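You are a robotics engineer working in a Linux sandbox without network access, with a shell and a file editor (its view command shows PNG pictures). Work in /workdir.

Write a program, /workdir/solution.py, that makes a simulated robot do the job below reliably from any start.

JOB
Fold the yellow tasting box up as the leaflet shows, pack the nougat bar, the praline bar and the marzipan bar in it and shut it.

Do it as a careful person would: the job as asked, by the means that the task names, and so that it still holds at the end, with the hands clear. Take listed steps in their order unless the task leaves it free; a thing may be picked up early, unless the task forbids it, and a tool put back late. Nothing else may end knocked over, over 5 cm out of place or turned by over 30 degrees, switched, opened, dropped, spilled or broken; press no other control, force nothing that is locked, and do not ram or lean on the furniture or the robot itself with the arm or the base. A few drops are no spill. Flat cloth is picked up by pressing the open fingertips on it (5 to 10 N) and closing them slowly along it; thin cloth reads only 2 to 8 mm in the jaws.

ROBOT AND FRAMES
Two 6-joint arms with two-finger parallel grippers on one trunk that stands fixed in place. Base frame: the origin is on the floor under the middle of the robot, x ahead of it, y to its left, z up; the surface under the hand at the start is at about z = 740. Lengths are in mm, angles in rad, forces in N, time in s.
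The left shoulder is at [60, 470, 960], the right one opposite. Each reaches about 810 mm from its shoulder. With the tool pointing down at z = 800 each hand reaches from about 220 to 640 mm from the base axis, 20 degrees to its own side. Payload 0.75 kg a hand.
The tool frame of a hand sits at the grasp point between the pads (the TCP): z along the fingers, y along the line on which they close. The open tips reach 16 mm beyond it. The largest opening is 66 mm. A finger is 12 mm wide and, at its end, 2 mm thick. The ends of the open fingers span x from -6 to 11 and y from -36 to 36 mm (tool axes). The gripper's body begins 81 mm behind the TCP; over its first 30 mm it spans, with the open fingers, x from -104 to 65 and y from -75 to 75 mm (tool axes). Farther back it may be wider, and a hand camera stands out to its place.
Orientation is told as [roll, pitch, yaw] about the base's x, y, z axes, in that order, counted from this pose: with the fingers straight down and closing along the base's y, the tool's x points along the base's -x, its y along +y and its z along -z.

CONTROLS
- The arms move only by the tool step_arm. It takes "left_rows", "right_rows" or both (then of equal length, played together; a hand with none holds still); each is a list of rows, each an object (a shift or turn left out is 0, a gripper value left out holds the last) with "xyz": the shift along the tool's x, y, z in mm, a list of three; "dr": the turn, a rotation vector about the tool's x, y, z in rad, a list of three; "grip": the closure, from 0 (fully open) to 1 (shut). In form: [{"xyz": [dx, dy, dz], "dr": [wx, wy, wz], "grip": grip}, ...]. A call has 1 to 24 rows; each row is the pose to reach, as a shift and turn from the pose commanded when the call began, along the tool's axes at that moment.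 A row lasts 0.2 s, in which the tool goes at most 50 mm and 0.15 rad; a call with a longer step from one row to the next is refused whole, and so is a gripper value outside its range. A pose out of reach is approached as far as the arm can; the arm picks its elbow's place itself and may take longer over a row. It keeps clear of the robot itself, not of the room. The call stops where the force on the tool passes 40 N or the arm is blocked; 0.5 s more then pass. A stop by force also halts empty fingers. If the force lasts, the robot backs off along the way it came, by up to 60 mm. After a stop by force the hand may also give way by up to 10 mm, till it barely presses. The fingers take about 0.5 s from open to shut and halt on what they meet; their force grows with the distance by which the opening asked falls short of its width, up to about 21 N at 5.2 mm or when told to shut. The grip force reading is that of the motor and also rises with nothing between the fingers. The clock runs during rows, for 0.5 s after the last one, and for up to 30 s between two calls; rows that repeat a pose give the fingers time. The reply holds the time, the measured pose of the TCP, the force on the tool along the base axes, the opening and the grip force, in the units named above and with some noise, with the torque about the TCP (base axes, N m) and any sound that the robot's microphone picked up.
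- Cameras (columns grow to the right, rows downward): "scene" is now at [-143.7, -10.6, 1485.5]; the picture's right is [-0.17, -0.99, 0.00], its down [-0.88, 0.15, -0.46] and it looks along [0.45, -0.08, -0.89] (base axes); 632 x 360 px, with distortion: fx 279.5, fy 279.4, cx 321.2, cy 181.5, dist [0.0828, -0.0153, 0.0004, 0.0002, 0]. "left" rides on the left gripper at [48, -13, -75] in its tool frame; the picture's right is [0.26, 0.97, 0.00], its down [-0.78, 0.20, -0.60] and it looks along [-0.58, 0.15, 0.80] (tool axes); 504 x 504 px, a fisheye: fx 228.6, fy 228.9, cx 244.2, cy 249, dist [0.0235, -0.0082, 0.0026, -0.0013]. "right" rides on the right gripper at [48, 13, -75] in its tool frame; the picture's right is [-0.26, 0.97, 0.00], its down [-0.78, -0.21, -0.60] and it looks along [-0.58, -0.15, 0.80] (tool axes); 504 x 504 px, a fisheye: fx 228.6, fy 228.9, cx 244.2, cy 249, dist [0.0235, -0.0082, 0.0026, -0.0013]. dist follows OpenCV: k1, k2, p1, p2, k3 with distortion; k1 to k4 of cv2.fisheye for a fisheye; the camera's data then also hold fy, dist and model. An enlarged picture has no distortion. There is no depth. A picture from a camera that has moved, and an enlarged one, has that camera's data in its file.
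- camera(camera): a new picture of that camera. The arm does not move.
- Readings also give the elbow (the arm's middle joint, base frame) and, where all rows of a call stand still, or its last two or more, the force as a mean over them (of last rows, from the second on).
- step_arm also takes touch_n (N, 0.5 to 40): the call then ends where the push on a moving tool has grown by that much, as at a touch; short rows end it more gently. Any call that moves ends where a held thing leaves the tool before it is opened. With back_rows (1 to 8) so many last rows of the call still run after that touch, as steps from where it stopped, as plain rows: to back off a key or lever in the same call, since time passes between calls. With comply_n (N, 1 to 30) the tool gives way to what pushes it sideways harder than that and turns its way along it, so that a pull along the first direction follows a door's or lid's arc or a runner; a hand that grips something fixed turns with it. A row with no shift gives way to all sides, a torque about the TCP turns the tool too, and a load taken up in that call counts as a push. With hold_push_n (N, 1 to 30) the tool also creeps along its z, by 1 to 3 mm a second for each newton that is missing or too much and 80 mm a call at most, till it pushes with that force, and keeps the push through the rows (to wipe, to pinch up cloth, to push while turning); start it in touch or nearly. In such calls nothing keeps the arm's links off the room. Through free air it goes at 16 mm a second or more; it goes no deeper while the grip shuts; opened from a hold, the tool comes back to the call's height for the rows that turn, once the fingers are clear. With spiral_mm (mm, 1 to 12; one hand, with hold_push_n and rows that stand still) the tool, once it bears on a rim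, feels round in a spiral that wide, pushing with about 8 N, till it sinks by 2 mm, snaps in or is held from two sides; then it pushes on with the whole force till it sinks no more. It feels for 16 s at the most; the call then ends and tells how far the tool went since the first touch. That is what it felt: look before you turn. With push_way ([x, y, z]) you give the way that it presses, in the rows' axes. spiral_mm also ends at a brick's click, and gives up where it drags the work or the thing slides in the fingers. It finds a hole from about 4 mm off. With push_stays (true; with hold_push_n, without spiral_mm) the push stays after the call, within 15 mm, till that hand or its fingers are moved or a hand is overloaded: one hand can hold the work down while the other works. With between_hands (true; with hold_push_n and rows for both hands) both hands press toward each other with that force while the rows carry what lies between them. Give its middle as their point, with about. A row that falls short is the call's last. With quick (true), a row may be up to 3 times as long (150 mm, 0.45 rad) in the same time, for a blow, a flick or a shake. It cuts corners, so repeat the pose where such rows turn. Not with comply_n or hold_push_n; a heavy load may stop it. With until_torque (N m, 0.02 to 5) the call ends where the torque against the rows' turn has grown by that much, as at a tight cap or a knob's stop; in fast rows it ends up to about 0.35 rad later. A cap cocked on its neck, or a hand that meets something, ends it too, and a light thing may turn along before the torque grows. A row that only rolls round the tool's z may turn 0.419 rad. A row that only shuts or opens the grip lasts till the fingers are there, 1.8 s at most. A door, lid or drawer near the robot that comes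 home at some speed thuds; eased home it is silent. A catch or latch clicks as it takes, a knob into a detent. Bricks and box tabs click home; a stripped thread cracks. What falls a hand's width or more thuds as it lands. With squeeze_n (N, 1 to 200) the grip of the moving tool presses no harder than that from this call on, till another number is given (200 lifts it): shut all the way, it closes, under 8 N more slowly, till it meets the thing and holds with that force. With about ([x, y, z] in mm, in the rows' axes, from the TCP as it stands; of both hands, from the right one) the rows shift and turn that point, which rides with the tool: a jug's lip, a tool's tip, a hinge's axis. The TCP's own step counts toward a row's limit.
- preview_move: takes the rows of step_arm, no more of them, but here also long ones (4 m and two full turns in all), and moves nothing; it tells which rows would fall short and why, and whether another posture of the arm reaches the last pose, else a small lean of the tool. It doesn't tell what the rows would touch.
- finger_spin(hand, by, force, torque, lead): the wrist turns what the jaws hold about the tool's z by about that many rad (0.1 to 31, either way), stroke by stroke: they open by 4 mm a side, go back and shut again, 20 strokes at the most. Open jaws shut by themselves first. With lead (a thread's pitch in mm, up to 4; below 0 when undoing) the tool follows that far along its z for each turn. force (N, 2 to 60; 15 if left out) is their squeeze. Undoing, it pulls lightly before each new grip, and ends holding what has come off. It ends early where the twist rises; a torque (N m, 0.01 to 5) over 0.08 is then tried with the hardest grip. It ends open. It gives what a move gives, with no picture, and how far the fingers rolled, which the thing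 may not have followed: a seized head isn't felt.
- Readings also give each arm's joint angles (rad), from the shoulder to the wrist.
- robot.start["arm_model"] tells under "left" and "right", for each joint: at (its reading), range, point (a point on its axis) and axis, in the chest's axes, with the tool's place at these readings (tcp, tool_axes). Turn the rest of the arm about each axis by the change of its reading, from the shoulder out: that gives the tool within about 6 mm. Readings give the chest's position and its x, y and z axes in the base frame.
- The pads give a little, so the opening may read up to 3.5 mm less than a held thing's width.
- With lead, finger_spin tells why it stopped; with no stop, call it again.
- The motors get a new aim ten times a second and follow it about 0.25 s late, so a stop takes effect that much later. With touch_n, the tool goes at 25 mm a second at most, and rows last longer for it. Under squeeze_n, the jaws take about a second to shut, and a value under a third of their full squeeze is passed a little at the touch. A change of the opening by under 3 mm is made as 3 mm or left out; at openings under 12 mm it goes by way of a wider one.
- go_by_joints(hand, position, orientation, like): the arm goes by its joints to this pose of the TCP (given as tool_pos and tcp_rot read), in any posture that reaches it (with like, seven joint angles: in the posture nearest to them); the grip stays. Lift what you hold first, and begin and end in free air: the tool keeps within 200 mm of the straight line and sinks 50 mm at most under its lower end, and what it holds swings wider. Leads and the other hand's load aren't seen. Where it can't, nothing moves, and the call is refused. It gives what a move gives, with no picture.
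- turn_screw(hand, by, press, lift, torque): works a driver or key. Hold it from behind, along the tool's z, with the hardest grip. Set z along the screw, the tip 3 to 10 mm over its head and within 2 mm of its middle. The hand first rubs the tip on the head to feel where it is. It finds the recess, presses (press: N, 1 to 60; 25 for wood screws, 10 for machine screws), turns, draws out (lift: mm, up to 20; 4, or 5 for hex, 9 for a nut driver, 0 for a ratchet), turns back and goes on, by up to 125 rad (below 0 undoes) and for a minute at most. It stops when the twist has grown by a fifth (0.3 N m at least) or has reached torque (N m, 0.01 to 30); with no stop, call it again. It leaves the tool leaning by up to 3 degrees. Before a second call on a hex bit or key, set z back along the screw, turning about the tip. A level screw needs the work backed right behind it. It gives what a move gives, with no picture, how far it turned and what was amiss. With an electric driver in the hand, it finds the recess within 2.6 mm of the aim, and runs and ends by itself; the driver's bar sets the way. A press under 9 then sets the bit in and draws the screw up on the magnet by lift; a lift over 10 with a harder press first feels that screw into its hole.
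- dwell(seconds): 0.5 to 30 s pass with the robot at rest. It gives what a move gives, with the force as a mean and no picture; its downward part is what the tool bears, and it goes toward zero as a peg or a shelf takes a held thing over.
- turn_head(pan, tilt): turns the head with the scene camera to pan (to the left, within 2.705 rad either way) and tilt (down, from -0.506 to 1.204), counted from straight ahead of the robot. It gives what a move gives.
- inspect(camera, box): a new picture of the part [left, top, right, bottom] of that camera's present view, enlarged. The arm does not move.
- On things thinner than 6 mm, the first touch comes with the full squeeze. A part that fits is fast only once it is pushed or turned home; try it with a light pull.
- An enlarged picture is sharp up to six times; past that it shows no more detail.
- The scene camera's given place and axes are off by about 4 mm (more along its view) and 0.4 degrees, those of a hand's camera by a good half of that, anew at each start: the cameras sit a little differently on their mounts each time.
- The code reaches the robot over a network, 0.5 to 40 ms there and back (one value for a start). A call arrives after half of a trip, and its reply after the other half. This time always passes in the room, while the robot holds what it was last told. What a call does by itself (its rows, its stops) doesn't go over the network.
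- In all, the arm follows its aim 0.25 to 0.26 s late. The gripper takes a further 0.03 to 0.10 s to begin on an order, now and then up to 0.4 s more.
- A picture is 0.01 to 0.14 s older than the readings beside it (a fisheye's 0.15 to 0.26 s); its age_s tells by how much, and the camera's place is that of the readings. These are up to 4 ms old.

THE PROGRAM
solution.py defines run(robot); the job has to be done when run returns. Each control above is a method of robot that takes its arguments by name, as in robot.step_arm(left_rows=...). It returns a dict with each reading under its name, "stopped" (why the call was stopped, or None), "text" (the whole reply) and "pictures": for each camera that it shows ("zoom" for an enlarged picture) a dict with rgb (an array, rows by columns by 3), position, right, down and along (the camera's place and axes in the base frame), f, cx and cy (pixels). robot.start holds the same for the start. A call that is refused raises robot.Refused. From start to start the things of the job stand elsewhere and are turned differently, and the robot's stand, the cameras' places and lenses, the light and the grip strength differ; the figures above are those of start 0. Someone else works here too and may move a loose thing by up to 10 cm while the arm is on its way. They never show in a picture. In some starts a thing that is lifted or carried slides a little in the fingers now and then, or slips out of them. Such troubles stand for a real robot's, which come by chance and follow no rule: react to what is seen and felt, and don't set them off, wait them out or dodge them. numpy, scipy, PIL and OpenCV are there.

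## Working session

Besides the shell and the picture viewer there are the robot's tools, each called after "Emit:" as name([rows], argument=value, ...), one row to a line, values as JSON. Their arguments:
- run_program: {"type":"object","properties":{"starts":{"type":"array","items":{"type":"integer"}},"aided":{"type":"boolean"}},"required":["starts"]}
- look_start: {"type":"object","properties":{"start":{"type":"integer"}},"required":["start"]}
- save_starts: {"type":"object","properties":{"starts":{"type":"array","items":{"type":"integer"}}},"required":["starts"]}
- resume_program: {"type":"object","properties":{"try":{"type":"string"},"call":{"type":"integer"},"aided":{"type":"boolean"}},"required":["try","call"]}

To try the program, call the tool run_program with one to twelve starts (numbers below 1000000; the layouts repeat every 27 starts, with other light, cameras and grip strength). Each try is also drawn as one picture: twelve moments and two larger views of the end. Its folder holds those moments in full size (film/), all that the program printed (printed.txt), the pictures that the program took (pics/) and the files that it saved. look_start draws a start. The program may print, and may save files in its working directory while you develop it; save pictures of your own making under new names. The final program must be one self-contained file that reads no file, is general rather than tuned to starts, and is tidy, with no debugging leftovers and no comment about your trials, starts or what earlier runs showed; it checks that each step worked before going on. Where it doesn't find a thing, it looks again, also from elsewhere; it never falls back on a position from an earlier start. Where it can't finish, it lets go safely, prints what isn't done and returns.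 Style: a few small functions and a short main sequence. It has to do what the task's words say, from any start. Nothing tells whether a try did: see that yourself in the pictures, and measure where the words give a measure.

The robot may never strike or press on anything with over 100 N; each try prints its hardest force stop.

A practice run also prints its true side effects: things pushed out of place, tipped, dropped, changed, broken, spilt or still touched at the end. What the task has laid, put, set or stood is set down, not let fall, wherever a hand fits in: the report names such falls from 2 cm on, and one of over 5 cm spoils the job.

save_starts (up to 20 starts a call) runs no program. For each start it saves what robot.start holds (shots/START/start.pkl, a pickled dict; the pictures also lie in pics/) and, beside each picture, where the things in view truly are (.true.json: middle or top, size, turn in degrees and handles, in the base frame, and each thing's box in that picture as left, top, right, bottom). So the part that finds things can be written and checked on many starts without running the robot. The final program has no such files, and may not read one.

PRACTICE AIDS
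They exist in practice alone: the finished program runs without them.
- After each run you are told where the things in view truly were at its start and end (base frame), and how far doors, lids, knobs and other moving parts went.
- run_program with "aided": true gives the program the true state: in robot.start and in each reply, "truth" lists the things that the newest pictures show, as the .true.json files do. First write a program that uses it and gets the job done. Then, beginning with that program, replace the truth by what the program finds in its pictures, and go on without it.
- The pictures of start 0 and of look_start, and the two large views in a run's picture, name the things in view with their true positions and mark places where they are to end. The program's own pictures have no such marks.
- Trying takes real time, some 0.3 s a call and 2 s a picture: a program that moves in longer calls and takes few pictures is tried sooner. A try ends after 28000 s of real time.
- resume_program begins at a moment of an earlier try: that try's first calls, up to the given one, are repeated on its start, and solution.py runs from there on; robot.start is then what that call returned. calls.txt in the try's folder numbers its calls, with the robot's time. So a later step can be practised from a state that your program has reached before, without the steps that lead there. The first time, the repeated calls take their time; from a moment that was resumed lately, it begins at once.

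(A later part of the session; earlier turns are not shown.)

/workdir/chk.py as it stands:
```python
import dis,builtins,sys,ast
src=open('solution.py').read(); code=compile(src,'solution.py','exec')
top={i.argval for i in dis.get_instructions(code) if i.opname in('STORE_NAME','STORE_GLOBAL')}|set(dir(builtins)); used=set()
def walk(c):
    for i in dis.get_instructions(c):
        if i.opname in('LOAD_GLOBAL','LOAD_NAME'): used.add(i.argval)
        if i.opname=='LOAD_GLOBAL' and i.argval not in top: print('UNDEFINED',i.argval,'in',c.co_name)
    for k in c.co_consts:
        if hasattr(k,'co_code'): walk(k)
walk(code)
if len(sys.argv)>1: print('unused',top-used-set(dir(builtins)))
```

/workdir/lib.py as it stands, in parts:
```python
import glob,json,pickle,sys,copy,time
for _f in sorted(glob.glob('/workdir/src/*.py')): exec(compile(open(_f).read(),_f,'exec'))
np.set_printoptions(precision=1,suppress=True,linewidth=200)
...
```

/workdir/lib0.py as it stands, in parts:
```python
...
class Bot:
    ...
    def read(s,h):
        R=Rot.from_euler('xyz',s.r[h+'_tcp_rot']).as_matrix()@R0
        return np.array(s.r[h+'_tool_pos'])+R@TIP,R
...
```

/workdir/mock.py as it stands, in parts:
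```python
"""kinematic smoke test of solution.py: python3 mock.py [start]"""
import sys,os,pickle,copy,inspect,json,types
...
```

```bash
cd /workdir && cat src/f_fold.py
```

```text
# ---------------------------------------------------------------- handling the box

# Places near the rim of the flat blank on which a fingertip may press.
RIM = np.array([*product((-100, 100), range(-75, 76, 25), [2]), *product((-90, 90), (145, 175), [2]),
                *product(range(-60, 61, 20), (-85, 195), [2])])


def park(*arms):
    """Lifts the hands together and takes them out of the scene camera's way."""
    rig, homes = arms[0].rig, {arm: hand_pose([300, -400 * arm.side, 980], -Z, Y) for arm in arms}
    for aside in 0, 12, 24, 24:
        low, paths = min(arm.aim()[2, 3] for arm in arms) - TABLE, {}
        for arm in arms:
            here = arm.aim()
            lift = np.clip(TABLE + 200 - here[2, 3], 0, max(0, 90 - low)) * Z
            away = unit(([420, -300 * arm.side, 0] - here[:3, 3]) * [1, 1, 0])
            paths[arm] = arm.line([here] * (aside == 0) + [shift(lift + aside * away) @ here], 120)
        try:
            rig.play(paths)
            require(max(arm.lag() for arm in arms) < 25, "a hand is caught")
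            rig.play({arm: arm.swing(home) for arm, home in homes.items()})
            break
        except Trouble:
            for arm in arms:
                arm.take_readings()
    for arm in arms:
        if arm.unsure:
            arm.set_command()


def approach(arm, pose, gap):
    arm.travel(pose, gap, rest=1)
    look(arm)


def offset(box, goal):
    """How far the box is from a pose, in mm and in degrees."""
    return np.linalg.norm(goal[:2, 3] - box.pose[:2, 3]), np.degrees(rotvec(goal @ inv(box.pose))[2])


def follow_rim(arm, ways, angle):
    """The place on the moving blank's rim that suits the arm best and the hand's poses on it, or None."""
    points = np.array([apply(way, RIM) for way in ways])
    stretch = np.linalg.norm(points[..., :2] - [280, -550 * arm.side], axis=2)
    for best in (stretch + 3 * np.maximum(abs(points[..., 0] - 395) - 80, 0)).max(0).argsort()[:6]:
        poses = [shift(point) @ spin(Z, a + abs(angle) / 3 * arm.side) @ hand_pose(0 * Z, lean(23, 90 * arm.side), Y)
                 for point, a in zip(points[:, best], np.linspace(-angle / 2, angle / 2, len(ways)))]
        if within_reach(np.array([solve(arm.side, pose) for pose in poses])):
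            return RIM[best], poses
    return None


def shove(rig, goal):
    """Slides the flat blank to a pose under the fingertips, turning it 65 degrees at most."""
    box, paths = rig.box, {}
    step = apply(goal, MIDDLE) - apply(box.pose, MIDDLE)
    angle = np.clip(offset(box, goal)[1], -65, 65) * (np.linalg.norm(step) < 60)
    ways = [shift(t * step) @ box.pose @ spin(Z, t * angle, MIDDLE)
            for t in np.linspace(0, 1, 3 + int(np.linalg.norm(step) / 12 + abs(angle) / 5))]
    tracks = {arm: track for arm in rig.arms if (track := follow_rim(arm, ways, angle))}
    require(tracks, "the blank is out of reach")
    for arm, (spot, poses) in tracks.items():
        approach(arm, shift(55 * Z) @ poses[0], 0)
        poses[0][:3, 3] = apply(box.pose, spot)
    rig.play({arm: arm.line([shift(9 * Z) @ poses[0]]) for arm, (_, poses) in tracks.items()})
    rig.play({arm: arm.line(poses[:1], 25, -11 * Z) for arm, (_, poses) in tracks.items()})
    for arm, (_, poses) in tracks.items():
        arm.feel_card()
        steps = np.diff(poses, axis=0)[:, :3, 3]
        paths[arm] = [arm.line([pose], forces=2.5 * step / (np.linalg.norm(step) + 2) - 11 * Z)[-1]
                      for pose, step in zip(poses[1:], steps)]
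    rig.play(paths)
    box.pose = ways[-1]


def take_box(rig):
    """Pinches the locked front wall or, before that, a side; gives the arm."""
    box = rig.box
    if box.locked:
        arm, grip = rig.right, hand_pose([0, -58, 17], -Z - 0.2 * X, -Y)
    else:
        arm = rig.left if box.angles["left side"] > 60 else rig.right
        grip = hand_pose([83 * arm.side, -25, 19], -Z, -X)
    approach(arm, shift(70 * Z) @ box.pose @ grip, 36)
    arm.move(box.pose @ grip)
    arm.jaws(0, rows=6, squeeze_n=8)
    require(1 < arm.gap() < 13, "the wall is not in the hand")
    return arm


def release(arm):
    arm.jaws(arm.gap() + 22, squeeze_n=200)
    arm.rise(80)


def rock_back(rig):
    """Rocks the box from its lid back onto its base, by the inside of the front wall."""
    def at(angle):
        return hand_pose(apply(rig.box.pose @ spin(X, angle, crease("back wall")[0]), 162 * Y), lean(25, 90), Y)

    approach(rig.right, shift(40 * Z) @ at(90), 0)
    rig.right.move(*map(at, range(100, 156, 11)), speed=40, rest=3)
    rig.box.lid_down = False


def slide(rig, goal):
    """Takes a step toward a pose: the box is put on its base, or moved flat, or moved by a wall."""
    box = rig.box
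    if box.lid_down:
        rock_back(rig)
    elif box.angles["right side"] < 60:
        shove(rig, goal)
    else:
        arm = take_box(rig)
        arm.move(*[between(box.pose, goal, t) @ inv(box.pose) @ arm.aim() for t in np.linspace(0, 1, 6)], speed=60)
        arm.settle()
        box.pose = goal
        release(arm)


def hold(arm, x, y, tilt=30, force=17, propped=False):
    """Presses the box onto the table with the shut fingertips; while it is propped up, a look would mislead."""
    at = arm.rig.box.hands(lean(tilt, 90 + 90 * arm.side), -X)
    arm.travel(at(x, y, 65), 0, rest=1)
    if not propped:
        look(arm)
    arm.move(at(x, y, 12), at(x, y, 2))
    arm.press(-force * Z)
    if not propped:
        arm.feel_card()


class Finger:
    """The outer finger of an open hand, placed by its tip's distance out from a crease and its height."""

    def __init__(self, arm, name, tilt=48, along=0):
        point, axis = crease(name)
        self.arm, self.box, self.name, self.tilt = arm, arm.rig.box, name, tilt
        self.origin, self.out = point * [1, 1, 0] + along * axis, np.cross(Z, axis)
        self.flip = -1 if self.out[0] > 0.5 else 1

    def part(self, gap=66):
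        return (gap / 2 + 0.5) * self.flip * Y

    def at(self, distance, height, gap=66):
        at = self.box.hands(-self.vector(90 - self.tilt), self.flip * self.out, self.part(gap))
        return at(self.origin + distance * self.out + height * Z)

    def place(self):
        """The tip's distance and height as they are."""
        tip = apply(inv(self.box.pose) @ self.arm.pose(), self.part()) - self.origin
        return tip @ self.out, tip[2]

    def vector(self, degrees):
        return np.cos(np.radians(degrees)) * self.out + np.sin(np.radians(degrees)) * Z

    def behind(self, degrees, radius, gap=66):
        """The pose in which the tip touches the back of a panel that is folded so far."""
        point = radius * self.vector(degrees) + CARD / 2 * (Z + self.vector(degrees - 90))
        return self.at(point @ self.out, point[2], gap)

    def move(self, poses, forces=((0, 0, 0),), speed=50):
        """Goes through the poses, pushing with forces that are given in the box's frame."""
        self.arm.move(*poses, forces=[self.box.way(force) for force in forces], part=self.part(), speed=speed)

    def land(self, distance):
        """Comes down close over the table and looks."""
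        self.arm.travel(self.at(distance + 3, 55), 66)
        self.arm.move(self.at(distance, 13), rest=1)
        look(self.arm)

    def feel_table(self, distance):
        """Comes down gently; gives the height at which the tip rests."""
        self.move([self.at(distance, -1)], speed=15)
        return self.place()[1]

    def slide_under(self, distance, height):
        """Goes in level and clear of the table, on which the leaning finger would jam."""
        self.move([self.at(self.place()[0], height), self.at(distance, height)], speed=25)
        self.arm.settle()

    def pry(self, edge, lever, angles):
        """Lifts flat card by the tip's friction on its edge, round a hinge that is `lever` away."""
        self.land(edge + 10)
        self.move([self.at(edge, self.feel_table(edge + 6) - 2.5)], [-3 * self.out], 20)
        self.move([self.at(edge, 5)], [-3 * self.out], 6)
        require(self.place()[0] < edge + 4, "the finger has not reached the card")
        arc = [(lever - 1) * self.vector(a) for a in angles]
        self.move([self.at(edge - lever + p @ self.out, 1 + p[2]) for p in arc],
                  [0.7 * self.vector(a + 90) - 3 * self.vector(a) for a in angles], 60)

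    def sweep(self, top, radius, seconds):
        """Bends the panel that lies on the finger to `top` degrees and holds it there, so that it keeps a bend."""
        for force in 4, 7, 10, 13:
            self.move([self.at(radius - 4, 15)], [force * Z])
            if self.place()[1] > 11:
                break
        self.arm.track([self.at(radius - 4, 14, gap) for gap in (52, 38, 24)], 3 * Z, (52, 38, 24))
        self.arm.track([self.behind(a, radius, 24) for a in [*range(55, top - 8, 15), top, top]])
        self.arm.rig.call("dwell", seconds=seconds)
        self.box.angles[self.name] = 0.58 * top
        self.arm.move(self.at(-5, radius + 5, 24), self.at(12, 44, 24), self.at(40, 62, 24))


# ---------------------------------------------------------------- folding

# Where the box stands for the steps: with its lid away from the robot, or to the left.
NEAR, ACROSS = on_table(370, 0, -90), on_table(385, -55)
# While the jaws roll the front wall: the inner fingertip's y and z in the box's frame, its push along both, the opening.
ROLL = np.array([(-78, 58, 0, 0, 44), (-63, 61, 0.4, 0, 44), (-51, 56, 0.4, -2, 44), (-44, 47, 0, -4, 44),
                 (-42, 38, -0.5, -5, 44), (-42, 31, -1, -5, 44), (-44, 25, -2, -5, 42), (-47, 20, -2, -4, 36)])
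# While the shut fingers guide the flap in: their tips' y and z and their push along both.
GUIDING = np.array([(-80, 54, 0, 0), (-64, 54, 2, 1), (-55, 51, 2.5, 1), (-49, 48, 2, 0.5), (-48, 46, 2, 0)])
# The angles of the back wall, the lid and the open hand that pushes them, with a finger on each.
CLOSING = [(55, 5, 52), (78, 12, 66), (88, 32, 62), (90, 50, 48), (90, 56, 44), (90, 61, 41)]


def fold_side(rig, arm):
    """Folds up the side by that arm. The flat blank is first tipped up, which lets the fingers under."""
    other, name = rig.other(arm), arm.name + " side"
    finger = Finger(arm, name)
    if rig.box.angles["right side"] < 25:
        hold(other, -103 * arm.side, 0, 18, 13)
        lifter = Finger(arm, name, 18)
        lifter.pry(37, 200, [*range(4, 52, 6), 52, *range(46, 12, -6)])
        lifter.move([lifter.at(55, 55)])
        arm.travel(finger.at(55, 55))
        finger.move([finger.at(50, 10)], speed=80)
        finger.slide_under(26, 7)
        other.rise(35)
        hold(other, -38 * arm.side, 20, 25, propped=True)
        rig.box.angles.update({name: 11, other.name + " side": 15})
        look(arm, 8)
    else:
        hold(other, -38 * arm.side, 20)
        finger.land(50)
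        finger.slide_under(24, finger.feel_table(48) + 2.5)
    finger.sweep(141, 27, 15)


def fold_ear(rig, arm, end):
    """Pinches an ear from above and twists it far in; end is -1 at the front and 1 at the back."""
    box, side, name = rig.box, arm.name + " side", f"{arm.name} {'front' if end < 0 else 'back'} ear"

    def at(angle, height=99):
        point = [arm.side * height, end * (92 - 0.21 * (height - 99)), CARD / 2]
        return (box.frames()[side] @ spin(crease(name)[1], angle, crease(name)[0])
                @ hand_pose(point, [-arm.side, 0.21 * end, 0], end * arm.side * Z))

    hold(rig.other(arm), -38 * arm.side, -20 * end)
    first = max(box.angles[name] + np.arange(0, 17, 4), key=lambda a: min(leeway(solve(arm.side, at(a)) - arm.error), 0.08))
    approach(arm, at(first, 140), 30)
    arm.move(at(first))
    arm.jaws(0, squeeze_n=200)
    require(1 < arm.gap() < 6, f"the {name} is not in the hand")
    box.angles.update({side: 86, name: 84})
    arm.move(*map(at, np.linspace(first, 165, 9)[1:]), speed=100, rest=10)
    box.angles[side] = 90
    arm.move(*map(at, np.linspace(165, 88, 5)[1:]), speed=100)
    arm.jaws(20)
    arm.move(at(88, 150))
    box.angles[side] = 83


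def front_place(arm):
    """The place at which the hand just fits between the robot and the flat front wall."""
    pose = hand_pose([290, 0, TABLE], lean(35, 0), -X)
    read = links(arm.side, solve(arm.side, pose) - arm.error)[-1]
    return on_table(419 + apply(pose - read, BODY[0])[0], 0, -90)


def raise_front(rig):
    """Lifts the box by a side to get a finger under the front wall, and bends that up."""
    left, finger = take_box(rig), Finger(rig.right, "front wall", 18, 12)
    finger.land(88)
    held = left.aim()
    left.move(shift(33 * Z) @ held)
    finger.move([finger.at(85, 9)], speed=25)
    rig.right.settle()
    finger.tilt = 35
    finger.move([finger.at(66, 5)], speed=35)
    require(finger.place()[0] < 74, "the finger has not got under the front wall")
    left.move(shift(12 * Z) @ held)
    release(left)
    hold(left, -25, 25, propped=True)
    finger.tilt = 33
    arc = ((8, 55), (16, 38), (35, 29), (55, 27), (75, 27), (97, 27))
    finger.move([finger.behind(*step) for step in arc],
                [2.2 * finger.vector(a + 90) - np.cos(np.radians(a)) * finger.out for a, _ in arc])
    rig.call("dwell", seconds=1)
    finger.move([finger.at(20, 25), finger.at(62, 22)], speed=80)
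    rig.box.angles.update({"front wall": 48, "wall top": 5})


def face_front(rig, most):
    """Measures the front wall and the inner wall with the right hand's camera, which sees them from the end."""
    rig.right.travel(rig.box.hands(-Z - 0.36 * X, -Y)(45, -40, 100), 40, rest=1)
    look(rig.right, ranges={"front wall": range(20, 95, 2), "inner wall": range(0, most, 8)})


def ready_to_roll(box):
    return min(box.angles["front wall"], box.angles["inner wall"]) >= 28


def bend_inner_wall(rig):
    """Pinches the inner wall above its crease and bends it inward, so that it will hook over the ears.

    That pushes the front wall down, so it is raised again by the same pinch.
    """
    box, right = rig.box, rig.right

    def at(wall, inner, reach=9):
        point = [45, -61.5, CARD / 2] + 43 * lean(90 + wall, -90) + reach * lean(90 + inner, -90)
        return box.hands(lean(90 - max(inner, 65), 90) - 0.36 * X, -Y)(point)

    hold(rig.left, -25, 25)
    face_front(rig, 70)
    if not ready_to_roll(box):
        angles = box.angles["front wall"], box.angles["front wall"] + box.angles["wall top"] + box.angles["inner wall"]
        right.move(shift(20 * Z) @ at(*angles, 59), at(*angles, 54), at(*angles))
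        right.settle()
        right.jaws(0, squeeze_n=200)
        require(1 < right.gap() < 6, "the inner wall is not in the hand")
        right.move(at(45, 85), at(40, 105), at(34, 126), forces=[-5 * Z, -7 * Z, -7 * Z], speed=50, rest=10)
        right.move(at(55, 112), at(80, 118), at(48, 100))
        right.jaws(30)
        right.move(at(48, 100, 54))
        box.angles.update({"front wall": 45, "inner wall": 47})
        face_front(rig, 70)
    require(ready_to_roll(box), "the front does not stay bent")


def hold_front(arm, x, y, heading):
    """Lays the broad side of the shut fingers on the front wall, with the tips beyond it."""
    at = arm.rig.box.hands(lean(62, heading), -lean(90, heading))
    approach(arm, at([x, y, 80] - 30 * lean(90, heading)), 0)
    arm.move(at(x, y, 52), at(x, y, 42))
    arm.settle()


def roll_front(rig):
    """Rolls the inner wall over the ears between the jaws, and keeps it pinched."""
    box, right, at = rig.box, rig.right, rig.box.hands(-Z - 0.2 * X, -Y)
    hold(rig.left, -25, 25)
    face_front(rig, 165)
    if box.angles["front wall"] < 75:
        rig.clicks = 0
        edge = apply(inv(box.pose) @ box.frames()["inner wall"], -139.5 * Y)
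        right.move(at(45, -132, 95), at(45, -129, min(edge[2] - 8, 58)), gaps=44)
        right.track([at(45, y - gap / 2, z) for y, z, _, _, gap in ROLL], [box.way(0, *f) for f in ROLL[:, 2:4]], ROLL[:, 4])
    else:
        right.move(at(45, -54, 60), at(45, -54, 20))
    for number, height in enumerate((16, 9, 13, 9)):
        right.move(at(45, -55, height + 3), at(45, -57, height), forces=-2 * Z, gaps=[22, 0], rest=6)
        if number and right.gap() < 10.5:
            break
    require(6 < right.gap() < 18, "the inner wall has not come down")
    box.angles.update({**LOCKED, "wall top": 70, "inner wall": 110})


def click_front(rig, y):
    """Presses on the pinched wall with the left hand, while the pinch is varied; tells whether its tabs have clicked."""
    box, left = rig.box, rig.left
    left.move(left.aim(), left.aim() @ shift(-70 * Z), shift(0, 90, 20) @ left.aim() @ shift(-70 * Z), speed=120)
    left.travel(box.hands(lean(62, 18), -X)(-170, -70, 85))
    hold_front(left, -40, y, 18)
    for gap, squeeze, force in (0, 8, 14), (0, 4, 17), (14, 200, 18), (0, 200, 2), (0, 3, 21), (18, 200, 21), (0, 200, 16):
        rig.right.jaws(gap, squeeze_n=squeeze)
        left.press(box.way(0, force / 12, -force))
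        if rig.clicks:
            return True
    return False


def lock_front(rig):
    """Rolls the front wall and presses it home. The jaws then open wide, since a wall that springs back would wedge them."""
    try:
        roll_front(rig)
        any(click_front(rig, y) for y in (-47, -50, -44))
    finally:
        rig.right.jaws(36 if rig.clicks else 66, squeeze_n=200)
    require(rig.clicks, "the tabs have not clicked")
    rig.box.locked = True
    rig.box.angles.update(LOCKED)


def press_front(rig):
    """Presses on the locked front wall. That holds the box and seats the tabs, which ride up a little at each pinch."""
    hold_front(rig.right, 0, -43, 90)
    rig.right.press(rig.box.way(0, 4, -14))


def bend_on_lid(rig, arm, name, top, spot, heading):
    """Bends a wing or the flap, while the other hand has rocked the box onto its lid and presses that down."""
    box, other, finger = rig.box, rig.other(arm), Finger(arm, name)
    at = box.hands(lean(33, heading), lean(90, heading) * (1 if heading > 135 else -1))

    def arc(first, last):
        return [at(apply(spin(X, a, crease("back wall")[0]), [*spot, 2])) for a in np.linspace(first, last, 5)]

    arm.travel(finger.at(84, 55), 66)
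    approach(other, arc(70, 13)[0], 0)
    other.move(*arc(70, 13), speed=50)
    finger.move([finger.at(80, 13), finger.at(30, 13), finger.at(12, 5)])
    arm.settle()
    other.move(*arc(13, 0), speed=50)
    other.press(-14 * Z)
    box.lid_down, box.angles[name] = True, max(box.angles[name], 24)
    look(arm, 10)
    finger.move([finger.at(14, 1)], [-Z])
    finger.sweep(top, 22, 5)


def on_lid(wall, lid, reach=85, off=0):
    """A point on the lid's outer face and the way to push there, both in the box's frame."""
    shape = Box(np.eye(4))
    shape.angles.update({"back wall": wall, "lid": lid})
    frame = shape.frames()["lid"]
    return apply(frame, [0, 99.7 + reach, -off]), frame[:3, 2]


def raise_back(rig):
    """Tips the tray to get the left hand under the lid, and pushes the back wall upright by the lid."""
    box, left, right, at = rig.box, rig.left, take_box(rig), rig.box.hands(lean(50, -90), Y)
    points, ways = zip(*[on_lid(wall, wall / 20, 70) for wall in (30, 45, 60, 75, 88)])
    approach(left, at(0, 270, 90), 0)
    held = right.aim()
    right.move(box.pose @ spin(X, 14, -63 * Y) @ inv(box.pose) @ held)
    left.move(at(0, 260, 20), at(0, 218, 20))
    right.move(held)
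    right.jaws(0, squeeze_n=200)
    right.press(box.way(0, 2, -10))
    left.move(at(0, 195, 25), *[at(p) for p in points], forces=[0 * Z] + [2 * box.way(w) for w in ways], speed=70, rest=5)
    left.move(*[at(p) for p in points[:1:-1]], at(on_lid(45, 0, off=35)[0]), at(0, 240, 120))
    box.angles.update({"back wall": 39, "lid": 2})
    release(right)


def shut_lid(rig):
    """The left hand brings the lid over and backs the box; the right guides the flap in behind the front wall.

    The flap's edge clings to the guiding finger, which therefore works up and down until the lid has sunk.
    """
    box, left, right = rig.box, rig.left, rig.right
    guide, behind = box.hands(lean(24, 90), Y, 1.7 * Y), box.hands(lean(46, -90), Y)

    def push(steps, force=2.5, rest=1):
        points, ways = zip(*[on_lid(wall, lid, 52) for wall, lid, _ in steps])
        left.move(*[backed.hands(lean(step[2], -90), Y, -33 * Y)(point) for step, point in zip(steps, points)],
                  forces=[force * box.way(way) for way in ways], part=-33 * Y, speed=60, rest=rest)
        box.angles.update(zip(("back wall", "lid"), steps[-1]))

    press_front(rig)
    approach(left, behind(-115, 100, 95), 66)
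    backed = Box(box.pose)  # the box gives way to the left hand, which must not follow it
    left.move(behind(-115, 260, 100), behind(0, 265, 85), behind(0, 236, 48), behind(0, 175, 40))
    push(CLOSING[:5])
    right.move(right.aim(), shift(10 * Z) @ right.aim() @ shift(-40 * Z), shift(box.way(0, -95, 80)) @ right.aim())
    push(CLOSING[5:])
    approach(right, guide(0, -135, 85), 0)
    right.move(guide(0, -92, 54), rest=1)
    look(right)
    right.track([guide(0, y, z) for y, z in GUIDING[:, :2]], [box.way(0, *force) for force in GUIDING[:, 2:]])
    push([(90, 80, 30)], 6)
    for _ in range(5):
        if apply(left.pose(), -33 * Y)[2] < TABLE + 47:
            break
        right.move(guide(-4, -48, 57), guide(4, -48, 42), forces=box.way(0, 2, 0), speed=40)
    right.move(guide(0, -60, 49), speed=15)
    right.move(guide(0, -90, 70))
    push([(88, 90, 24)], 7, 10)
    box.angles["lid flap"] = 85
```

```bash
cd /workdir && cat src/g_bars.py src/h_main.py
```

```text
# ---------------------------------------------------------------- the bars

def locate_bar(rig, name):
    """Looks for a bar with the scene camera, then closer, then with the hands' cameras. The box may hide some of it."""
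    for y, half in (0, 640), (0, 250), (-350, 330), (350, 330):
        view = scene_view(rig, (450, y, TABLE), half)
        for bar in find_bar(view, name), find_bar(view, name, rig.box.pose[:2, 3], 70, slack=6.5):
            if bar is not None:
                return bar
    for arm in rig.right, rig.left:
        for y in 400, 150:
            arm.travel(hand_pose([440, -y * arm.side, 950], -Z, Y), 66, rest=1)
            bar = find_bar(hand_view(arm), name, rise=3)
            park(arm)
            if bar is not None:
                return bar
    raise Trouble(f"the {name} bar is not found")


def plan_carry(rig, bar, goals):
    """The arm, grip and goal with which a bar is carried most upright, or None."""
    leans = [(pitch, roll) for pitch in (0, -12, 12, -24, 24, -36, 36) for roll in (0, -8, 8, -16, 16)]
    for pitch, roll in sorted(leans, key=lambda a: abs(a[0]) + 2.5 * abs(a[1])):
        plans = []
        for arm in rig.left, rig.right:
            for goal in goals if bar[1, 3] * arm.side < 60 else ():
                for flip in 1, -1:
                    grip = shift(11 * Z) @ spin(X, pitch) @ spin(Y, roll) @ hand_pose(0 * Z, -Z, flip * X)
                    poses = [bar, shift(75 * Z) @ bar, goal] + [shift(45 * Z) @ between(bar, goal, t / 9) for t in range(10)]
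                    joints = np.array([solve(arm.side, pose @ grip) for pose in poses])
                    if within_reach(joints):
                        plans.append((np.abs(joints[:, 5]).max() + np.ptp(joints[:, 5]), arm, grip, goal))
        if plans:
            return min(plans, key=lambda plan: plan[0])[1:]
    return None


def carry(arm, pose, speed=80):
    require(28 < arm.gap() < 42, "the bar is not in the hand")
    arm.move(pose, speed=speed, rest=1)


def come_over(arm, name, bar, grip):
    """Brings the hand down to just over a bar, looking at it twice; gives the pose in which it lies."""
    for height in 75, 30:
        arm.move(shift(height * Z) @ bar @ grip, rest=1)
        seen = find_bar(hand_view(arm), name, bar[:2, 3], 30, rise=20)
        require(seen is not None and abs(seen[:3, 0] @ bar[:3, 0]) > 0.95, f"the {name} bar has been moved")
        bar = seen if seen[:3, 0] @ bar[:3, 0] > 0 else seen @ spin(Z, 180)
    return bar


def drag(arm, name, bar, grips):
    """Slides a bar under lightly pressing fingertips, which go through poses that are given in its frame."""
    arm.travel(shift(75 * Z) @ bar @ grips[0], 0)
    poses = come_over(arm, name, bar, grips[0]) @ grips
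    arm.move(poses[0], speed=25)
    poses[:, 2, 3] += max(0, arm.pose()[2, 3] - poses[0, 2, 3] - 3)
    arm.move(poses[0], forces=-3 * Z, speed=25)
    arm.move(*poses[1:], forces=unit((poses[-1] - poses[0])[:3, 3]) - 3 * Z, speed=40)


def draw_nearer(rig, name, bar):
    """Draws a bar that lies too far off to be gripped toward the arm."""
    arm = rig.left if bar[1, 3] > 0 else rig.right
    reach = bar[:3, 3] - [60, -470 * arm.side, TABLE]
    out, slant = unit(reach), np.exp((np.linalg.norm(reach) - 705) / 150)
    poses = [hand_pose(bar[:3, 3] + 21 * Z - way * out, slant * np.exp(-way / 150) * out - Z, arm.side * out)
             for way in range(0, 91, 10)]
    drag(arm, name, bar, inv(bar) @ poses)


def pick(arm, name, bar, grip, gap=56):
    """Takes a bar gently and lifts it a little; gives the pose in which it lay."""
    arm.travel(shift(75 * Z) @ bar @ grip, 66)
    bar = come_over(arm, name, bar, grip)
    arm.jaws(gap, rows=1)
    arm.move(shift(14 * Z) @ bar @ grip, bar @ grip, speed=50)
    arm.settle()
    arm.jaws(0, rows=8, squeeze_n=5)
    carry(arm, shift(26 * Z) @ bar @ grip, 50)
    return bar


def put_down(arm, pose):
    """Sets the bar down and eases off, so that the hand does not sink when it opens."""
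    carry(arm, pose, 40)
    arm.move(shift(2 * Z) @ pose)
    arm.jaws(42, squeeze_n=200)
    arm.rise()


def put_aside(rig, name, bar, spot):
    plan = plan_carry(rig, bar, [spot @ spin(Z, yaw) for yaw in range(0, 360, 30)])
    if not plan:
        return draw_nearer(rig, name, bar)
    arm, grip, goal = plan
    goal = shift(0, 0, pick(arm, name, bar, grip)[2, 3] - TABLE) @ goal @ grip
    carry(arm, shift(26 * Z) @ goal)
    put_down(arm, goal)


def lift_over(arm, beside, place):
    """Carries the bar low to the box's side, looks at the box and takes the bar over the wall."""
    box = arm.rig.box
    carry(arm, box.pose @ shift(23 * Z) @ beside)
    height = arm.pose()[2, 3]
    try:
        look(arm)
    except Trouble:
        put_down(arm, shift(-26 * Z) @ arm.aim())
        raise
    high = box.pose @ shift((47 + max(0, arm.pose()[2, 3] - height)) * Z)
    carry(arm, high @ beside)
    arm.settle()
    carry(arm, high @ place)


def put_in(rig, name, bar, slot):
    """Sets a bar into its place in the box. A far one is first brought nearer; one too near the box's side is slid."""
    box = rig.box
    plan = plan_carry(rig, bar, [box.pose @ shift(slot, 3, CARD) @ spin(Z, yaw) for yaw in (0, 180)])
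    if not plan:
        near = apply(box.pose, [170 * np.sign(slot or -bar[1, 3]), 0, 0])
        return put_aside(rig, name, bar, free_spot(scene_view(rig), near))
    arm, grip, goal = plan
    x, y, _ = apply(inv(box.pose), bar[:3, 3])
    place, inside = inv(box.pose) @ goal @ grip, abs(x) < 75 and abs(y) < 55
    if inside and (x - slot) * slot > 0:
        hold_front(rig.other(arm), -40 * arm.side, -47, 90 - 80 * arm.side)
        rig.other(arm).press(-14 * Z)
        return drag(arm, name, bar, [inv(bar) @ shift(box.way(way, 0, 11)) @ bar @ grip for way in (0, slot - x)])
    pick(arm, name, bar, grip, 45 if inside else 56)
    if not inside:
        lift_over(arm, shift(135 * arm.side - slot, 0, 0) @ place, place)
    carry(arm, box.pose @ shift(22 * Z) @ place)
    arm.settle()
    put_down(arm, box.pose @ place)


def packed(box, bar):
    """Whether a bar lies in the box, clear of where the lid's wings and flap will go."""
    return (np.abs(apply(inv(box.pose) @ bar, BAR)[:, :2] - [0, 3]) < [72, 48]).all()


# ---------------------------------------------------------------- the job

def find_box(rig):
    park(*rig.arms)
    rig.play({arm: arm.swing(hand_pose([420, -130 * arm.side, 860], lean(20, 90 * arm.side), Y)) for arm in rig.arms})
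    rig.feel_friction()
    for arm in rig.arms:
        picture = rig.call("camera", camera=arm.name)["pictures"][arm.name]
        arm.mount = find_mount(picture, inv(arm.read_pose()) @ camera_pose(picture), 66)
    park(*rig.arms)
    rig.call("turn_head", pan=0, tilt=0.9)
    rig.scene = rig.call("camera", camera="scene")["pictures"]["scene"]
    rig.box = Box(on_table(450, 0))
    search_box(scene_view(rig), rig.box)
    survey(rig)


def let_go(rig):
    """Eases off, opens the jaws that may hold something and draws the hands back along their fingers."""
    for arm in rig.arms:
        with suppress(Trouble):
            arm.move(arm.pose())
            arm.jaws((arm.gap() + 26) * (arm.gap() > 1.5), squeeze_n=200)
    for arm in rig.arms:
        with suppress(Trouble):
            arm.move(shift(15 * Z) @ arm.aim() @ shift(-30 * Z))


def attempt(rig, action, *arguments):
    """Runs an action, takes the hands away and tells whether it ran to its end."""
    try:
        action(rig, *arguments)
        return True
    except Trouble as why:
        print(f"{action.__name__}: {why}")
        let_go(rig)
        return False
    finally:
        park(*rig.arms)


def set_out(rig, goal, slack=10):
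    """Brings the box to within so many mm of a pose on the table."""
    rig.place = goal
    for _ in range(8):
        distance, angle = offset(rig.box, goal)
        if distance < slack and abs(angle) < 2 + slack / 5 and not rig.box.lid_down:
            return
        attempt(rig, slide, goal)
        survey(rig)
    raise Trouble("the box cannot be brought into place")


def persist(rig, action, *arguments, ranges=None, done=lambda: True):
    """Repeats an action until it has run through and the box, measured anew, shows it done."""
    for slack in 35, 20, 10, 10:
        set_out(rig, rig.place, slack)
        finished = attempt(rig, action, *arguments)
        survey(rig, ranges)
        if finished and done():
            return
    raise Trouble(f"{action.__name__} has failed four times")


def fold(rig, name, least, action, *arguments):
    """Persists until a crease stays folded by at least so many degrees."""
    persist(rig, action, *arguments, ranges={name: range(0, 116, 3)}, done=lambda: rig.box.angles[name] >= least)


def clear_table(rig):
    """Puts aside the bars that lie where the box will be worked on."""
    for name in WRAPPERS:
        for _ in range(5):
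            bar = locate_bar(rig, name)
            if not in_the_way(*apply(bar, BAR).T[:2]).any():
                break
            attempt(rig, put_aside, name, bar, free_spot(scene_view(rig), bar[:3, 3], in_the_way))
        else:
            raise Trouble(f"the {name} bar cannot be put aside")


def make_room(rig, bar):
    """Keeps the box in reach and far enough from a bar that lies beside it for a finger to get between."""
    x, y, _ = apply(inv(rig.box.pose), bar[:3, 3])
    if 75 < abs(x) < 122 and abs(y) < 100:
        set_out(rig, on_table(NEAR[0, 3], bar[1, 3] + 145 * np.sign(x), -90))
    else:
        set_out(rig, rig.place, 30)


def lay_out(rig):
    clear_table(rig)
    set_out(rig, NEAR)
    clear_table(rig)


def fold_sides(rig):
    for arm in rig.right, rig.left:
        fold(rig, arm.name + " side", 76, fold_side, arm)


def fold_ears(rig):
    for arm in rig.left, rig.right:
        for end, name in (-1, "front"), (1, "back"):
            fold(rig, f"{arm.name} {name} ear", 75, fold_ear, arm, end)


def fold_front(rig):
    set_out(rig, front_place(rig.right))
    fold(rig, "front wall", 30, raise_front)
    persist(rig, bend_inner_wall)
    persist(rig, lock_front)


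def fold_back(rig):
    clear_table(rig)
    set_out(rig, ACROSS)
    persist(rig, press_front)
    fold(rig, "back wall", 28, raise_back)
    persist(rig, press_front)


def fold_lid(rig):
    set_out(rig, ACROSS, 20)
    fold(rig, "lid flap", 40, bend_on_lid, rig.left, "lid flap", 95, (0, 162), 90)
    for arm, slack, spot, heading in (rig.left, 10, (30, 156), 165), (rig.right, 20, (14, 156), 28):
        set_out(rig, shift(-8 * X) @ NEAR, slack)
        fold(rig, arm.name + " lid wing", 82, bend_on_lid, arm, arm.name + " lid wing", 155, spot, heading)


def fill(rig):
    """Goes on till each bar has been set down in the box and is seen to lie there."""
    bars, placed = {name: locate_bar(rig, name) for name in WRAPPERS}, {}
    slots = dict(zip(sorted(bars, key=lambda name: bars[name][1, 3]), (45, 0, -45)))
    for number in range(18):
        waiting = [name for name in slots if not (packed(rig.box, bars[name]) and (placed.get(name) or number > 9))]
        if not waiting:
            return
        name = waiting[0]
        make_room(rig, bars[name])
        placed[name] = attempt(rig, put_in, name, bars[name], slots[name])
        rig.place = NEAR if placed[name] else rig.place
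        survey(rig)
        bars = {name: locate_bar(rig, name) for name in WRAPPERS}
    raise Trouble("not all bars are in the box")


def shut(rig):
    set_out(rig, ACROSS)
    persist(rig, shut_lid, ranges={"back wall": range(40, 91, 5), "lid": range(15, 101, 5), "lid flap": (35, 55, 85)},
            done=lambda: rig.box.angles["lid"] >= 85)


STEPS = find_box, lay_out, fold_sides, fold_ears, fold_front, fold_back, fold_lid, fill, shut


def run(robot):
    rig = Rig(robot)
    for number, step in enumerate(STEPS):
        try:
            step(rig)
        except Trouble as why:
            let_go(rig)
            with suppress(Trouble):
                park(*rig.arms)
            print(f"Stopped: {why}. Not done: {', '.join(s.__name__.replace('_', ' ') for s in STEPS[number:])}.")
            return
    print("The box is folded, packed and shut.")
```

```bash
cd /workdir && cat > final.sh <<'EOF'
#!/bin/sh
python3 - <<'PY'
import glob,re
t="\n".join(open(f).read() for f in sorted(glob.glob('src/*.py')))
t=re.sub(r"\n+(# -{20,})", r"\n\n\n\1", t).rstrip()+"\n"
open('solution.py','w').write(t)
PY
python3 chk.py x; python3 mock.py | tail -2
EOF
chmod +x final.sh && ./final.sh && awk 'length>125' solution.py | wc -l && grep -n -B3 -A2 -- "# -----" solution.py | head -60; cp solution.py solution_final_v1.py
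```

```text
unused {'run'}
The box is folded, packed and shut.
1
26-        raise Trouble(complaint)
27-
28-
29:# ---------------------------------------------------------------- geometry
30-
31-def unit(v):
--
83-    return np.array([np.sin(t) * np.cos(h), np.sin(t) * np.sin(h), -np.cos(t)])
84-
85-
86:# ---------------------------------------------------------------- arms
87-
88-LOW = np.array([-3.0, -1.75, 0.30, -2.95, 0.12, -2.95])
--
354-            steps = steps[max(int(slipped[1]) - 1, 1) if slipped else 24:]
355-
356-
357:# ---------------------------------------------------------------- pictures
358-
359-def camera_pose(picture):
--
447-    return mount
448-
449-
450:# ---------------------------------------------------------------- the box
451-
452-# The box's frame lies on the table under the middle of the base, x to its right side and y to
--
652-        view.pose = arm.pose() @ arm.mount if arm else shift(-step[2] * Z) @ view.pose
653-
654-
655:# ---------------------------------------------------------------- finding things
656-
657-MIDDLE = np.array([0, 50, 0])  # of the flat blank, in the box's frame
--
809-    return on_table(x.flat[best], y.flat[best])
810-
811-
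812:# ---------------------------------------------------------------- handling the box
813-
814-# Places near the rim of the flat blank on which a fingertip may press.
--
1013-        self.arm.move(self.at(-5, radius + 5, 24), self.at(12, 44, 24), self.at(40, 62, 24))
1014-
1015-
1016:# ---------------------------------------------------------------- folding
1017-
1018-# Where the box stands for the steps: with its lid away from the robot, or to the left.
--
1283-    box.angles["lid flap"] = 85
1284-
1285-
1286:# ---------------------------------------------------------------- the bars
1287-
1288-def locate_bar(rig, name):
--
1428-    return (np.abs(apply(inv(box.pose) @ bar, BAR)[:, :2] - [0, 3]) < [72, 48]).all()
1429-
1430-
1431:# ---------------------------------------------------------------- the job
```

Emit:
run_program(starts=[14,15,16,17,18,19,20,21,22,23,24,25])

```text
start 14: the program ran to its end; ended at 1034 s after 649 calls; force stops 0; side effects: none; picture: runs/127_start14/film.png
truly, at the start (base frame, mm): yellow tasting box middle [465.0, 22.0, 741.0], turned 105.0 degrees; nougat bar middle [356.0, -261.0, 750.0], turned -105.0 degrees; yellow tasting box inside top [463.0, 21.0, 743.0], turned 105.0 degrees; praline bar middle [472.0, -254.0, 750.0], turned 152.0 degrees; marzipan bar middle [338.0, 298.0, 750.0], turned 89.0 degrees; yellow tasting box right back ear middle [363.0, 98.0, 741.0], turned to 0.0 degrees (shut 90.0, open 0.0); yellow tasting box right lid wing middle [290.0, 70.0, 741.0], turned to 0.0 degrees (shut 90.0, open 0.0); yellow tasting box right side middle [440.0, 119.0, 741.0], turned to 0.0 degrees (shut 90.0, open 0.0); yellow tasting box back wall middle [387.0, 2.0, 741.0], turned to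 -0.0 degrees (shut 90.0, open 0.0); yellow tasting box lid middle [315.0, -17.0, 741.0], turned to -0.0 degrees (shut 90.0, open 0.0); yellow tasting box left back ear middle [413.0, -95.0, 741.0], turned to 0.0 degrees (shut 90.0, open 0.0); yellow tasting box left lid wing middle [335.0, -105.0, 741.0], turned to 0.0 degrees (shut 90.0, open 0.0); yellow tasting box lid flap middle [246.0, -35.0, 741.0], turned to 0.0 degrees (shut 90.0, open 0.0); yellow tasting box left side middle [490.0, -75.0, 741.0], turned to 0.0 degrees (shut 90.0, open 0.0); yellow tasting box right front ear middle [518.0, 139.0, 741.0], turned to 0.0 degrees (shut 90.0, open 0.0); yellow tasting box front wall middle [543.0, 42.0, 741.0], turned to -0.0 degrees (shut 90.0, open 0.0)
truly, at the end (base frame, mm): yellow tasting box middle [384.0, -49.0, 741.0], turned 2.0 degrees; nougat bar middle [432.0, -51.0, 753.0], turned 2.0 degrees; yellow tasting box inside top [384.0, -47.0, 743.0], turned 2.0 degrees; praline bar middle [387.0, -54.0, 753.0], turned -178.0 degrees; marzipan bar middle [338.0, -46.0, 753.0], turned -177.0 degrees; yellow tasting box wall top middle [386.0, -107.0, 778.0], turned to 91.4 degrees (shut 90.0, open 0.0); yellow tasting box front wall middle [386.0, -111.0, 760.0], turned to 89.2 degrees (shut 90.0, open 0.0); yellow tasting box inner wall middle [386.0, -103.0, 760.0], turned to 87.5 degrees (shut 90.0, open 0.0); yellow tasting box lid flap middle [386.0, -99.0, 759.0], turned to 82.6 degrees (shut 90.0, open 0.0); yellow tasting box left side middle [302.0, -52.0, 760.0], turned to 89.8 degrees (shut 90.0, open 0.0); yellow tasting box left lid wing middle [308.0, -46.0, 762.0], turned to 93.8 degrees (shut 90.0, open 0.0); yellow tasting box lid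 middle [384.0, -41.0, 776.0], turned to 96.5 degrees (shut 90.0, open 0.0)
truly, parts that move: yellow tasting box right back ear turns from 90 (shut) to 0 (open) degrees: 0 at the start, -9.7 to 144 on the way, 89.2 at the end; yellow tasting box right lid wing turns from 90 (shut) to 0 (open) degrees: 0 at the start, -0.1 to 157.2 on the way, 91.5 at the end; yellow tasting box right side turns from 90 (shut) to 0 (open) degrees: 0 at the start, -0.1 to 138.8 on the way, 89.8 at the end; yellow tasting box back wall turns from 90 (shut) to 0 (open) degrees: -0 at the start, -0.4 to 90.7 on the way, 86.3 at the end; yellow tasting box lid turns from 90 (shut) to 0 (open) degrees: -0 at the start, -0.2 to 96.5 on the way, 96.5 at the end; yellow tasting box left back ear turns from 90 (shut) to 0 (open) degrees: 0 at the start, -9.3 to 148 on the way, 89.2 at the end; yellow tasting box left lid wing turns from 90 (shut) to 0 (open) degrees: 0 at the start, -0.2 to 162.2 on the way, 93.8 at the end; yellow tasting box lid flap turns from 90 (shut) to 0 (open) degrees: 0 at the start, 0 to 114.9 on the way, 82.6 at the end
put_in: the bar is not in the hand
The box is folded, packed and shut.

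start 15: the program ran to its end; ended at 978 s after 594 calls; force stops 0; side effects: none; picture: runs/127_start15/film.png
truly, at the start (base frame, mm): yellow tasting box middle [439.0, -46.0, 741.0], turned -8.0 degrees; nougat bar middle [373.0, -265.0, 750.0], turned 161.0 degrees; yellow tasting box inside top [439.0, -44.0, 743.0], turned -8.0 degrees; praline bar middle [473.0, -361.0, 750.0], turned -123.0 degrees; marzipan bar middle [367.0, 284.0, 750.0], turned 8.0 degrees; yellow tasting box left lid wing middle [371.0, 123.0, 741.0], turned to 0.0 degrees (shut 90.0, open 0.0); yellow tasting box left back ear middle [351.0, 47.0, 741.0], turned to 0.0 degrees (shut 90.0, open 0.0); yellow tasting box lid middle [461.0, 108.0, 741.0], turned to -0.0 degrees (shut 90.0, open 0.0); yellow tasting box back wall middle [450.0, 33.0, 741.0], turned to -0.0 degrees (shut 90.0, open 0.0); yellow tasting box left side middle [339.0, -32.0, 741.0], turned to 0.0 degrees (shut 90.0, open 0.0); yellow tasting box lid flap middle [471.0, 178.0, 741.0], turned to 0.0 degrees (shut 90.0, open 0.0); yellow tasting box inner wall middle [421.0, -168.0, 741.0], turned to 0.0 degrees (shut 90.0, open 0.0); yellow tasting box wall top middle [424.0, -147.0, 741.0], turned to -0.0 degrees (shut 90.0, open 0.0); yellow tasting box right lid wing middle [550.0, 97.0, 741.0], turned to 0.0 degrees (shut 90.0, open 0.0); yellow tasting box left front ear middle [328.0, -112.0, 741.0], turned to 0.0 degrees (shut 90.0, open 0.0); yellow tasting box front wall middle [427.0, -126.0, 741.0], turned to -0.0 degrees (shut 90.0, open 0.0)
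truly, at the end (base frame, mm): yellow tasting box middle [375.0, -60.0, 741.0], turned 4.0 degrees; nougat bar middle [423.0, -51.0, 753.0], turned -176.0 degrees; yellow tasting box inside top [375.0, -58.0, 743.0], turned 4.0 degrees; praline bar middle [384.0, -51.0, 753.0], turned 5.0 degrees; marzipan bar middle [332.0, -65.0, 753.0], turned -176.0 degrees; yellow tasting box wall top middle [379.0, -118.0, 778.0], turned to 93.0 degrees (shut 90.0, open 0.0); yellow tasting box front wall middle [379.0, -121.0, 760.0], turned to 89.2 degrees (shut 90.0, open 0.0); yellow tasting box inner wall middle [379.0, -114.0, 760.0], turned to 85.9 degrees (shut 90.0, open 0.0); yellow tasting box lid flap middle [379.0, -110.0, 759.0], turned to 82.5 degrees (shut 90.0, open 0.0); yellow tasting box left side middle [294.0, -65.0, 760.0], turned to 89.9 degrees (shut 90.0, open 0.0); yellow tasting box left lid wing middle [298.0, -59.0, 762.0], turned to 92.0 degrees (shut 90.0, open 0.0); yellow tasting box lid middle [375.0, -52.0, 776.0], turned to 96.5 degrees (shut 90.0, open 0.0); yellow tasting box right side middle [456.0, -54.0, 760.0], turned to 90.3 degrees (shut 90.0, open 0.0); yellow tasting box right lid wing middle [452.0, -49.0, 762.0], turned to 88.5 degrees (shut 90.0, open 0.0)
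truly, parts that move: yellow tasting box left lid wing turns from 90 (shut) to 0 (open) degrees: 0 at the start, 0 to 158.3 on the way, 92 at the end; yellow tasting box left back ear turns from 90 (shut) to 0 (open) degrees: 0 at the start, -24.2 to 146.7 on the way, 89.2 at the end; yellow tasting box lid turns from 90 (shut) to 0 (open) degrees: -0 at the start, -0.2 to 96.5 on the way, 96.5 at the end; yellow tasting box back wall turns from 90 (shut) to 0 (open) degrees: -0 at the start, -0.2 to 90.9 on the way, 86.3 at the end; yellow tasting box left side turns from 90 (shut) to 0 (open) degrees: 0 at the start, 0 to 144.4 on the way, 89.9 at the end; yellow tasting box lid flap turns from 90 (shut) to 0 (open) degrees: 0 at the start, 0 to 110.1 on the way, 82.5 at the end; yellow tasting box inner wall turns from 90 (shut) to 0 (open) degrees: 0 at the start, 0 to 138.7 on the way, 85.9 at the end; yellow tasting box wall top turns from 90 (shut) to 0 (open) degrees: -0 at the start, -0 to 94.9 on the way, 93 at the end
The box is folded, packed and shut.

start 16: the program ran to its end; ended at 1011 s after 609 calls; force stops 0; side effects: none; picture: runs/127_start16/film.png
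truly, at the start (base frame, mm): yellow tasting box middle [452.0, 98.0, 741.0], turned 123.0 degrees; nougat bar middle [436.0, -219.0, 750.0], turned 11.0 degrees; yellow tasting box inside top [450.0, 97.0, 743.0], turned 123.0 degrees; praline bar middle [622.0, -251.0, 750.0], turned -12.0 degrees; marzipan bar middle [617.0, 348.0, 750.0], turned 102.0 degrees; yellow tasting box right side middle [397.0, 182.0, 741.0], turned to 0.0 degrees (shut 90.0, open 0.0); yellow tasting box left lid wing middle [369.0, -64.0, 741.0], turned to 0.0 degrees (shut 90.0, open 0.0); yellow tasting box right back ear middle [331.0, 139.0, 741.0], turned to 0.0 degrees (shut 90.0, open 0.0); yellow tasting box right front ear middle [466.0, 226.0, 741.0], turned to 0.0 degrees (shut 90.0, open 0.0); yellow tasting box left back ear middle [440.0, -29.0, 741.0], turned to 0.0 degrees (shut 90.0, open 0.0); yellow tasting box back wall middle [385.0, 54.0, 741.0], turned to -0.0 degrees (shut 90.0, open 0.0); yellow tasting box right lid wing middle [270.0, 88.0, 741.0], turned to 0.0 degrees (shut 90.0, open 0.0); yellow tasting box lid middle [322.0, 14.0, 741.0], turned to -0.0 degrees (shut 90.0, open 0.0); yellow tasting box front wall middle [519.0, 142.0, 741.0], turned to -0.0 degrees (shut 90.0, open 0.0); yellow tasting box lid flap middle [262.0, -25.0, 741.0], turned to -0.0 degrees (shut 90.0, open 0.0); yellow tasting box wall top middle [538.0, 154.0, 741.0], turned to -0.0 degrees (shut 90.0, open 0.0)
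truly, at the end (base frame, mm): yellow tasting box middle [383.0, -63.0, 741.0], turned 1.0 degrees; nougat bar middle [433.0, -57.0, 753.0], turned -173.0 degrees; yellow tasting box inside top [383.0, -61.0, 743.0], turned 1.0 degrees; praline bar middle [385.0, -62.0, 753.0], turned 0.0 degrees; marzipan bar middle [336.0, -60.0, 753.0], turned -179.0 degrees; yellow tasting box wall top middle [384.0, -122.0, 779.0], turned to 89.8 degrees (shut 90.0, open 0.0); yellow tasting box front wall middle [384.0, -125.0, 760.0], turned to 89.2 degrees (shut 90.0, open 0.0); yellow tasting box inner wall middle [384.0, -118.0, 760.0], turned to 89.2 degrees (shut 90.0, open 0.0); yellow tasting box lid flap middle [384.0, -113.0, 758.0], turned to 82.3 degrees (shut 90.0, open 0.0); yellow tasting box left side middle [301.0, -65.0, 760.0], turned to 89.8 degrees (shut 90.0, open 0.0); yellow tasting box left lid wing middle [307.0, -59.0, 762.0], turned to 95.3 degrees (shut 90.0, open 0.0); yellow tasting box lid middle [383.0, -56.0, 775.0], turned to 96.7 degrees (shut 90.0, open 0.0); yellow tasting box right side middle [464.0, -61.0, 760.0], turned to 89.8 degrees (shut 90.0, open 0.0); yellow tasting box right lid wing middle [458.0, -56.0, 762.0], turned to 94.6 degrees (shut 90.0, open 0.0)
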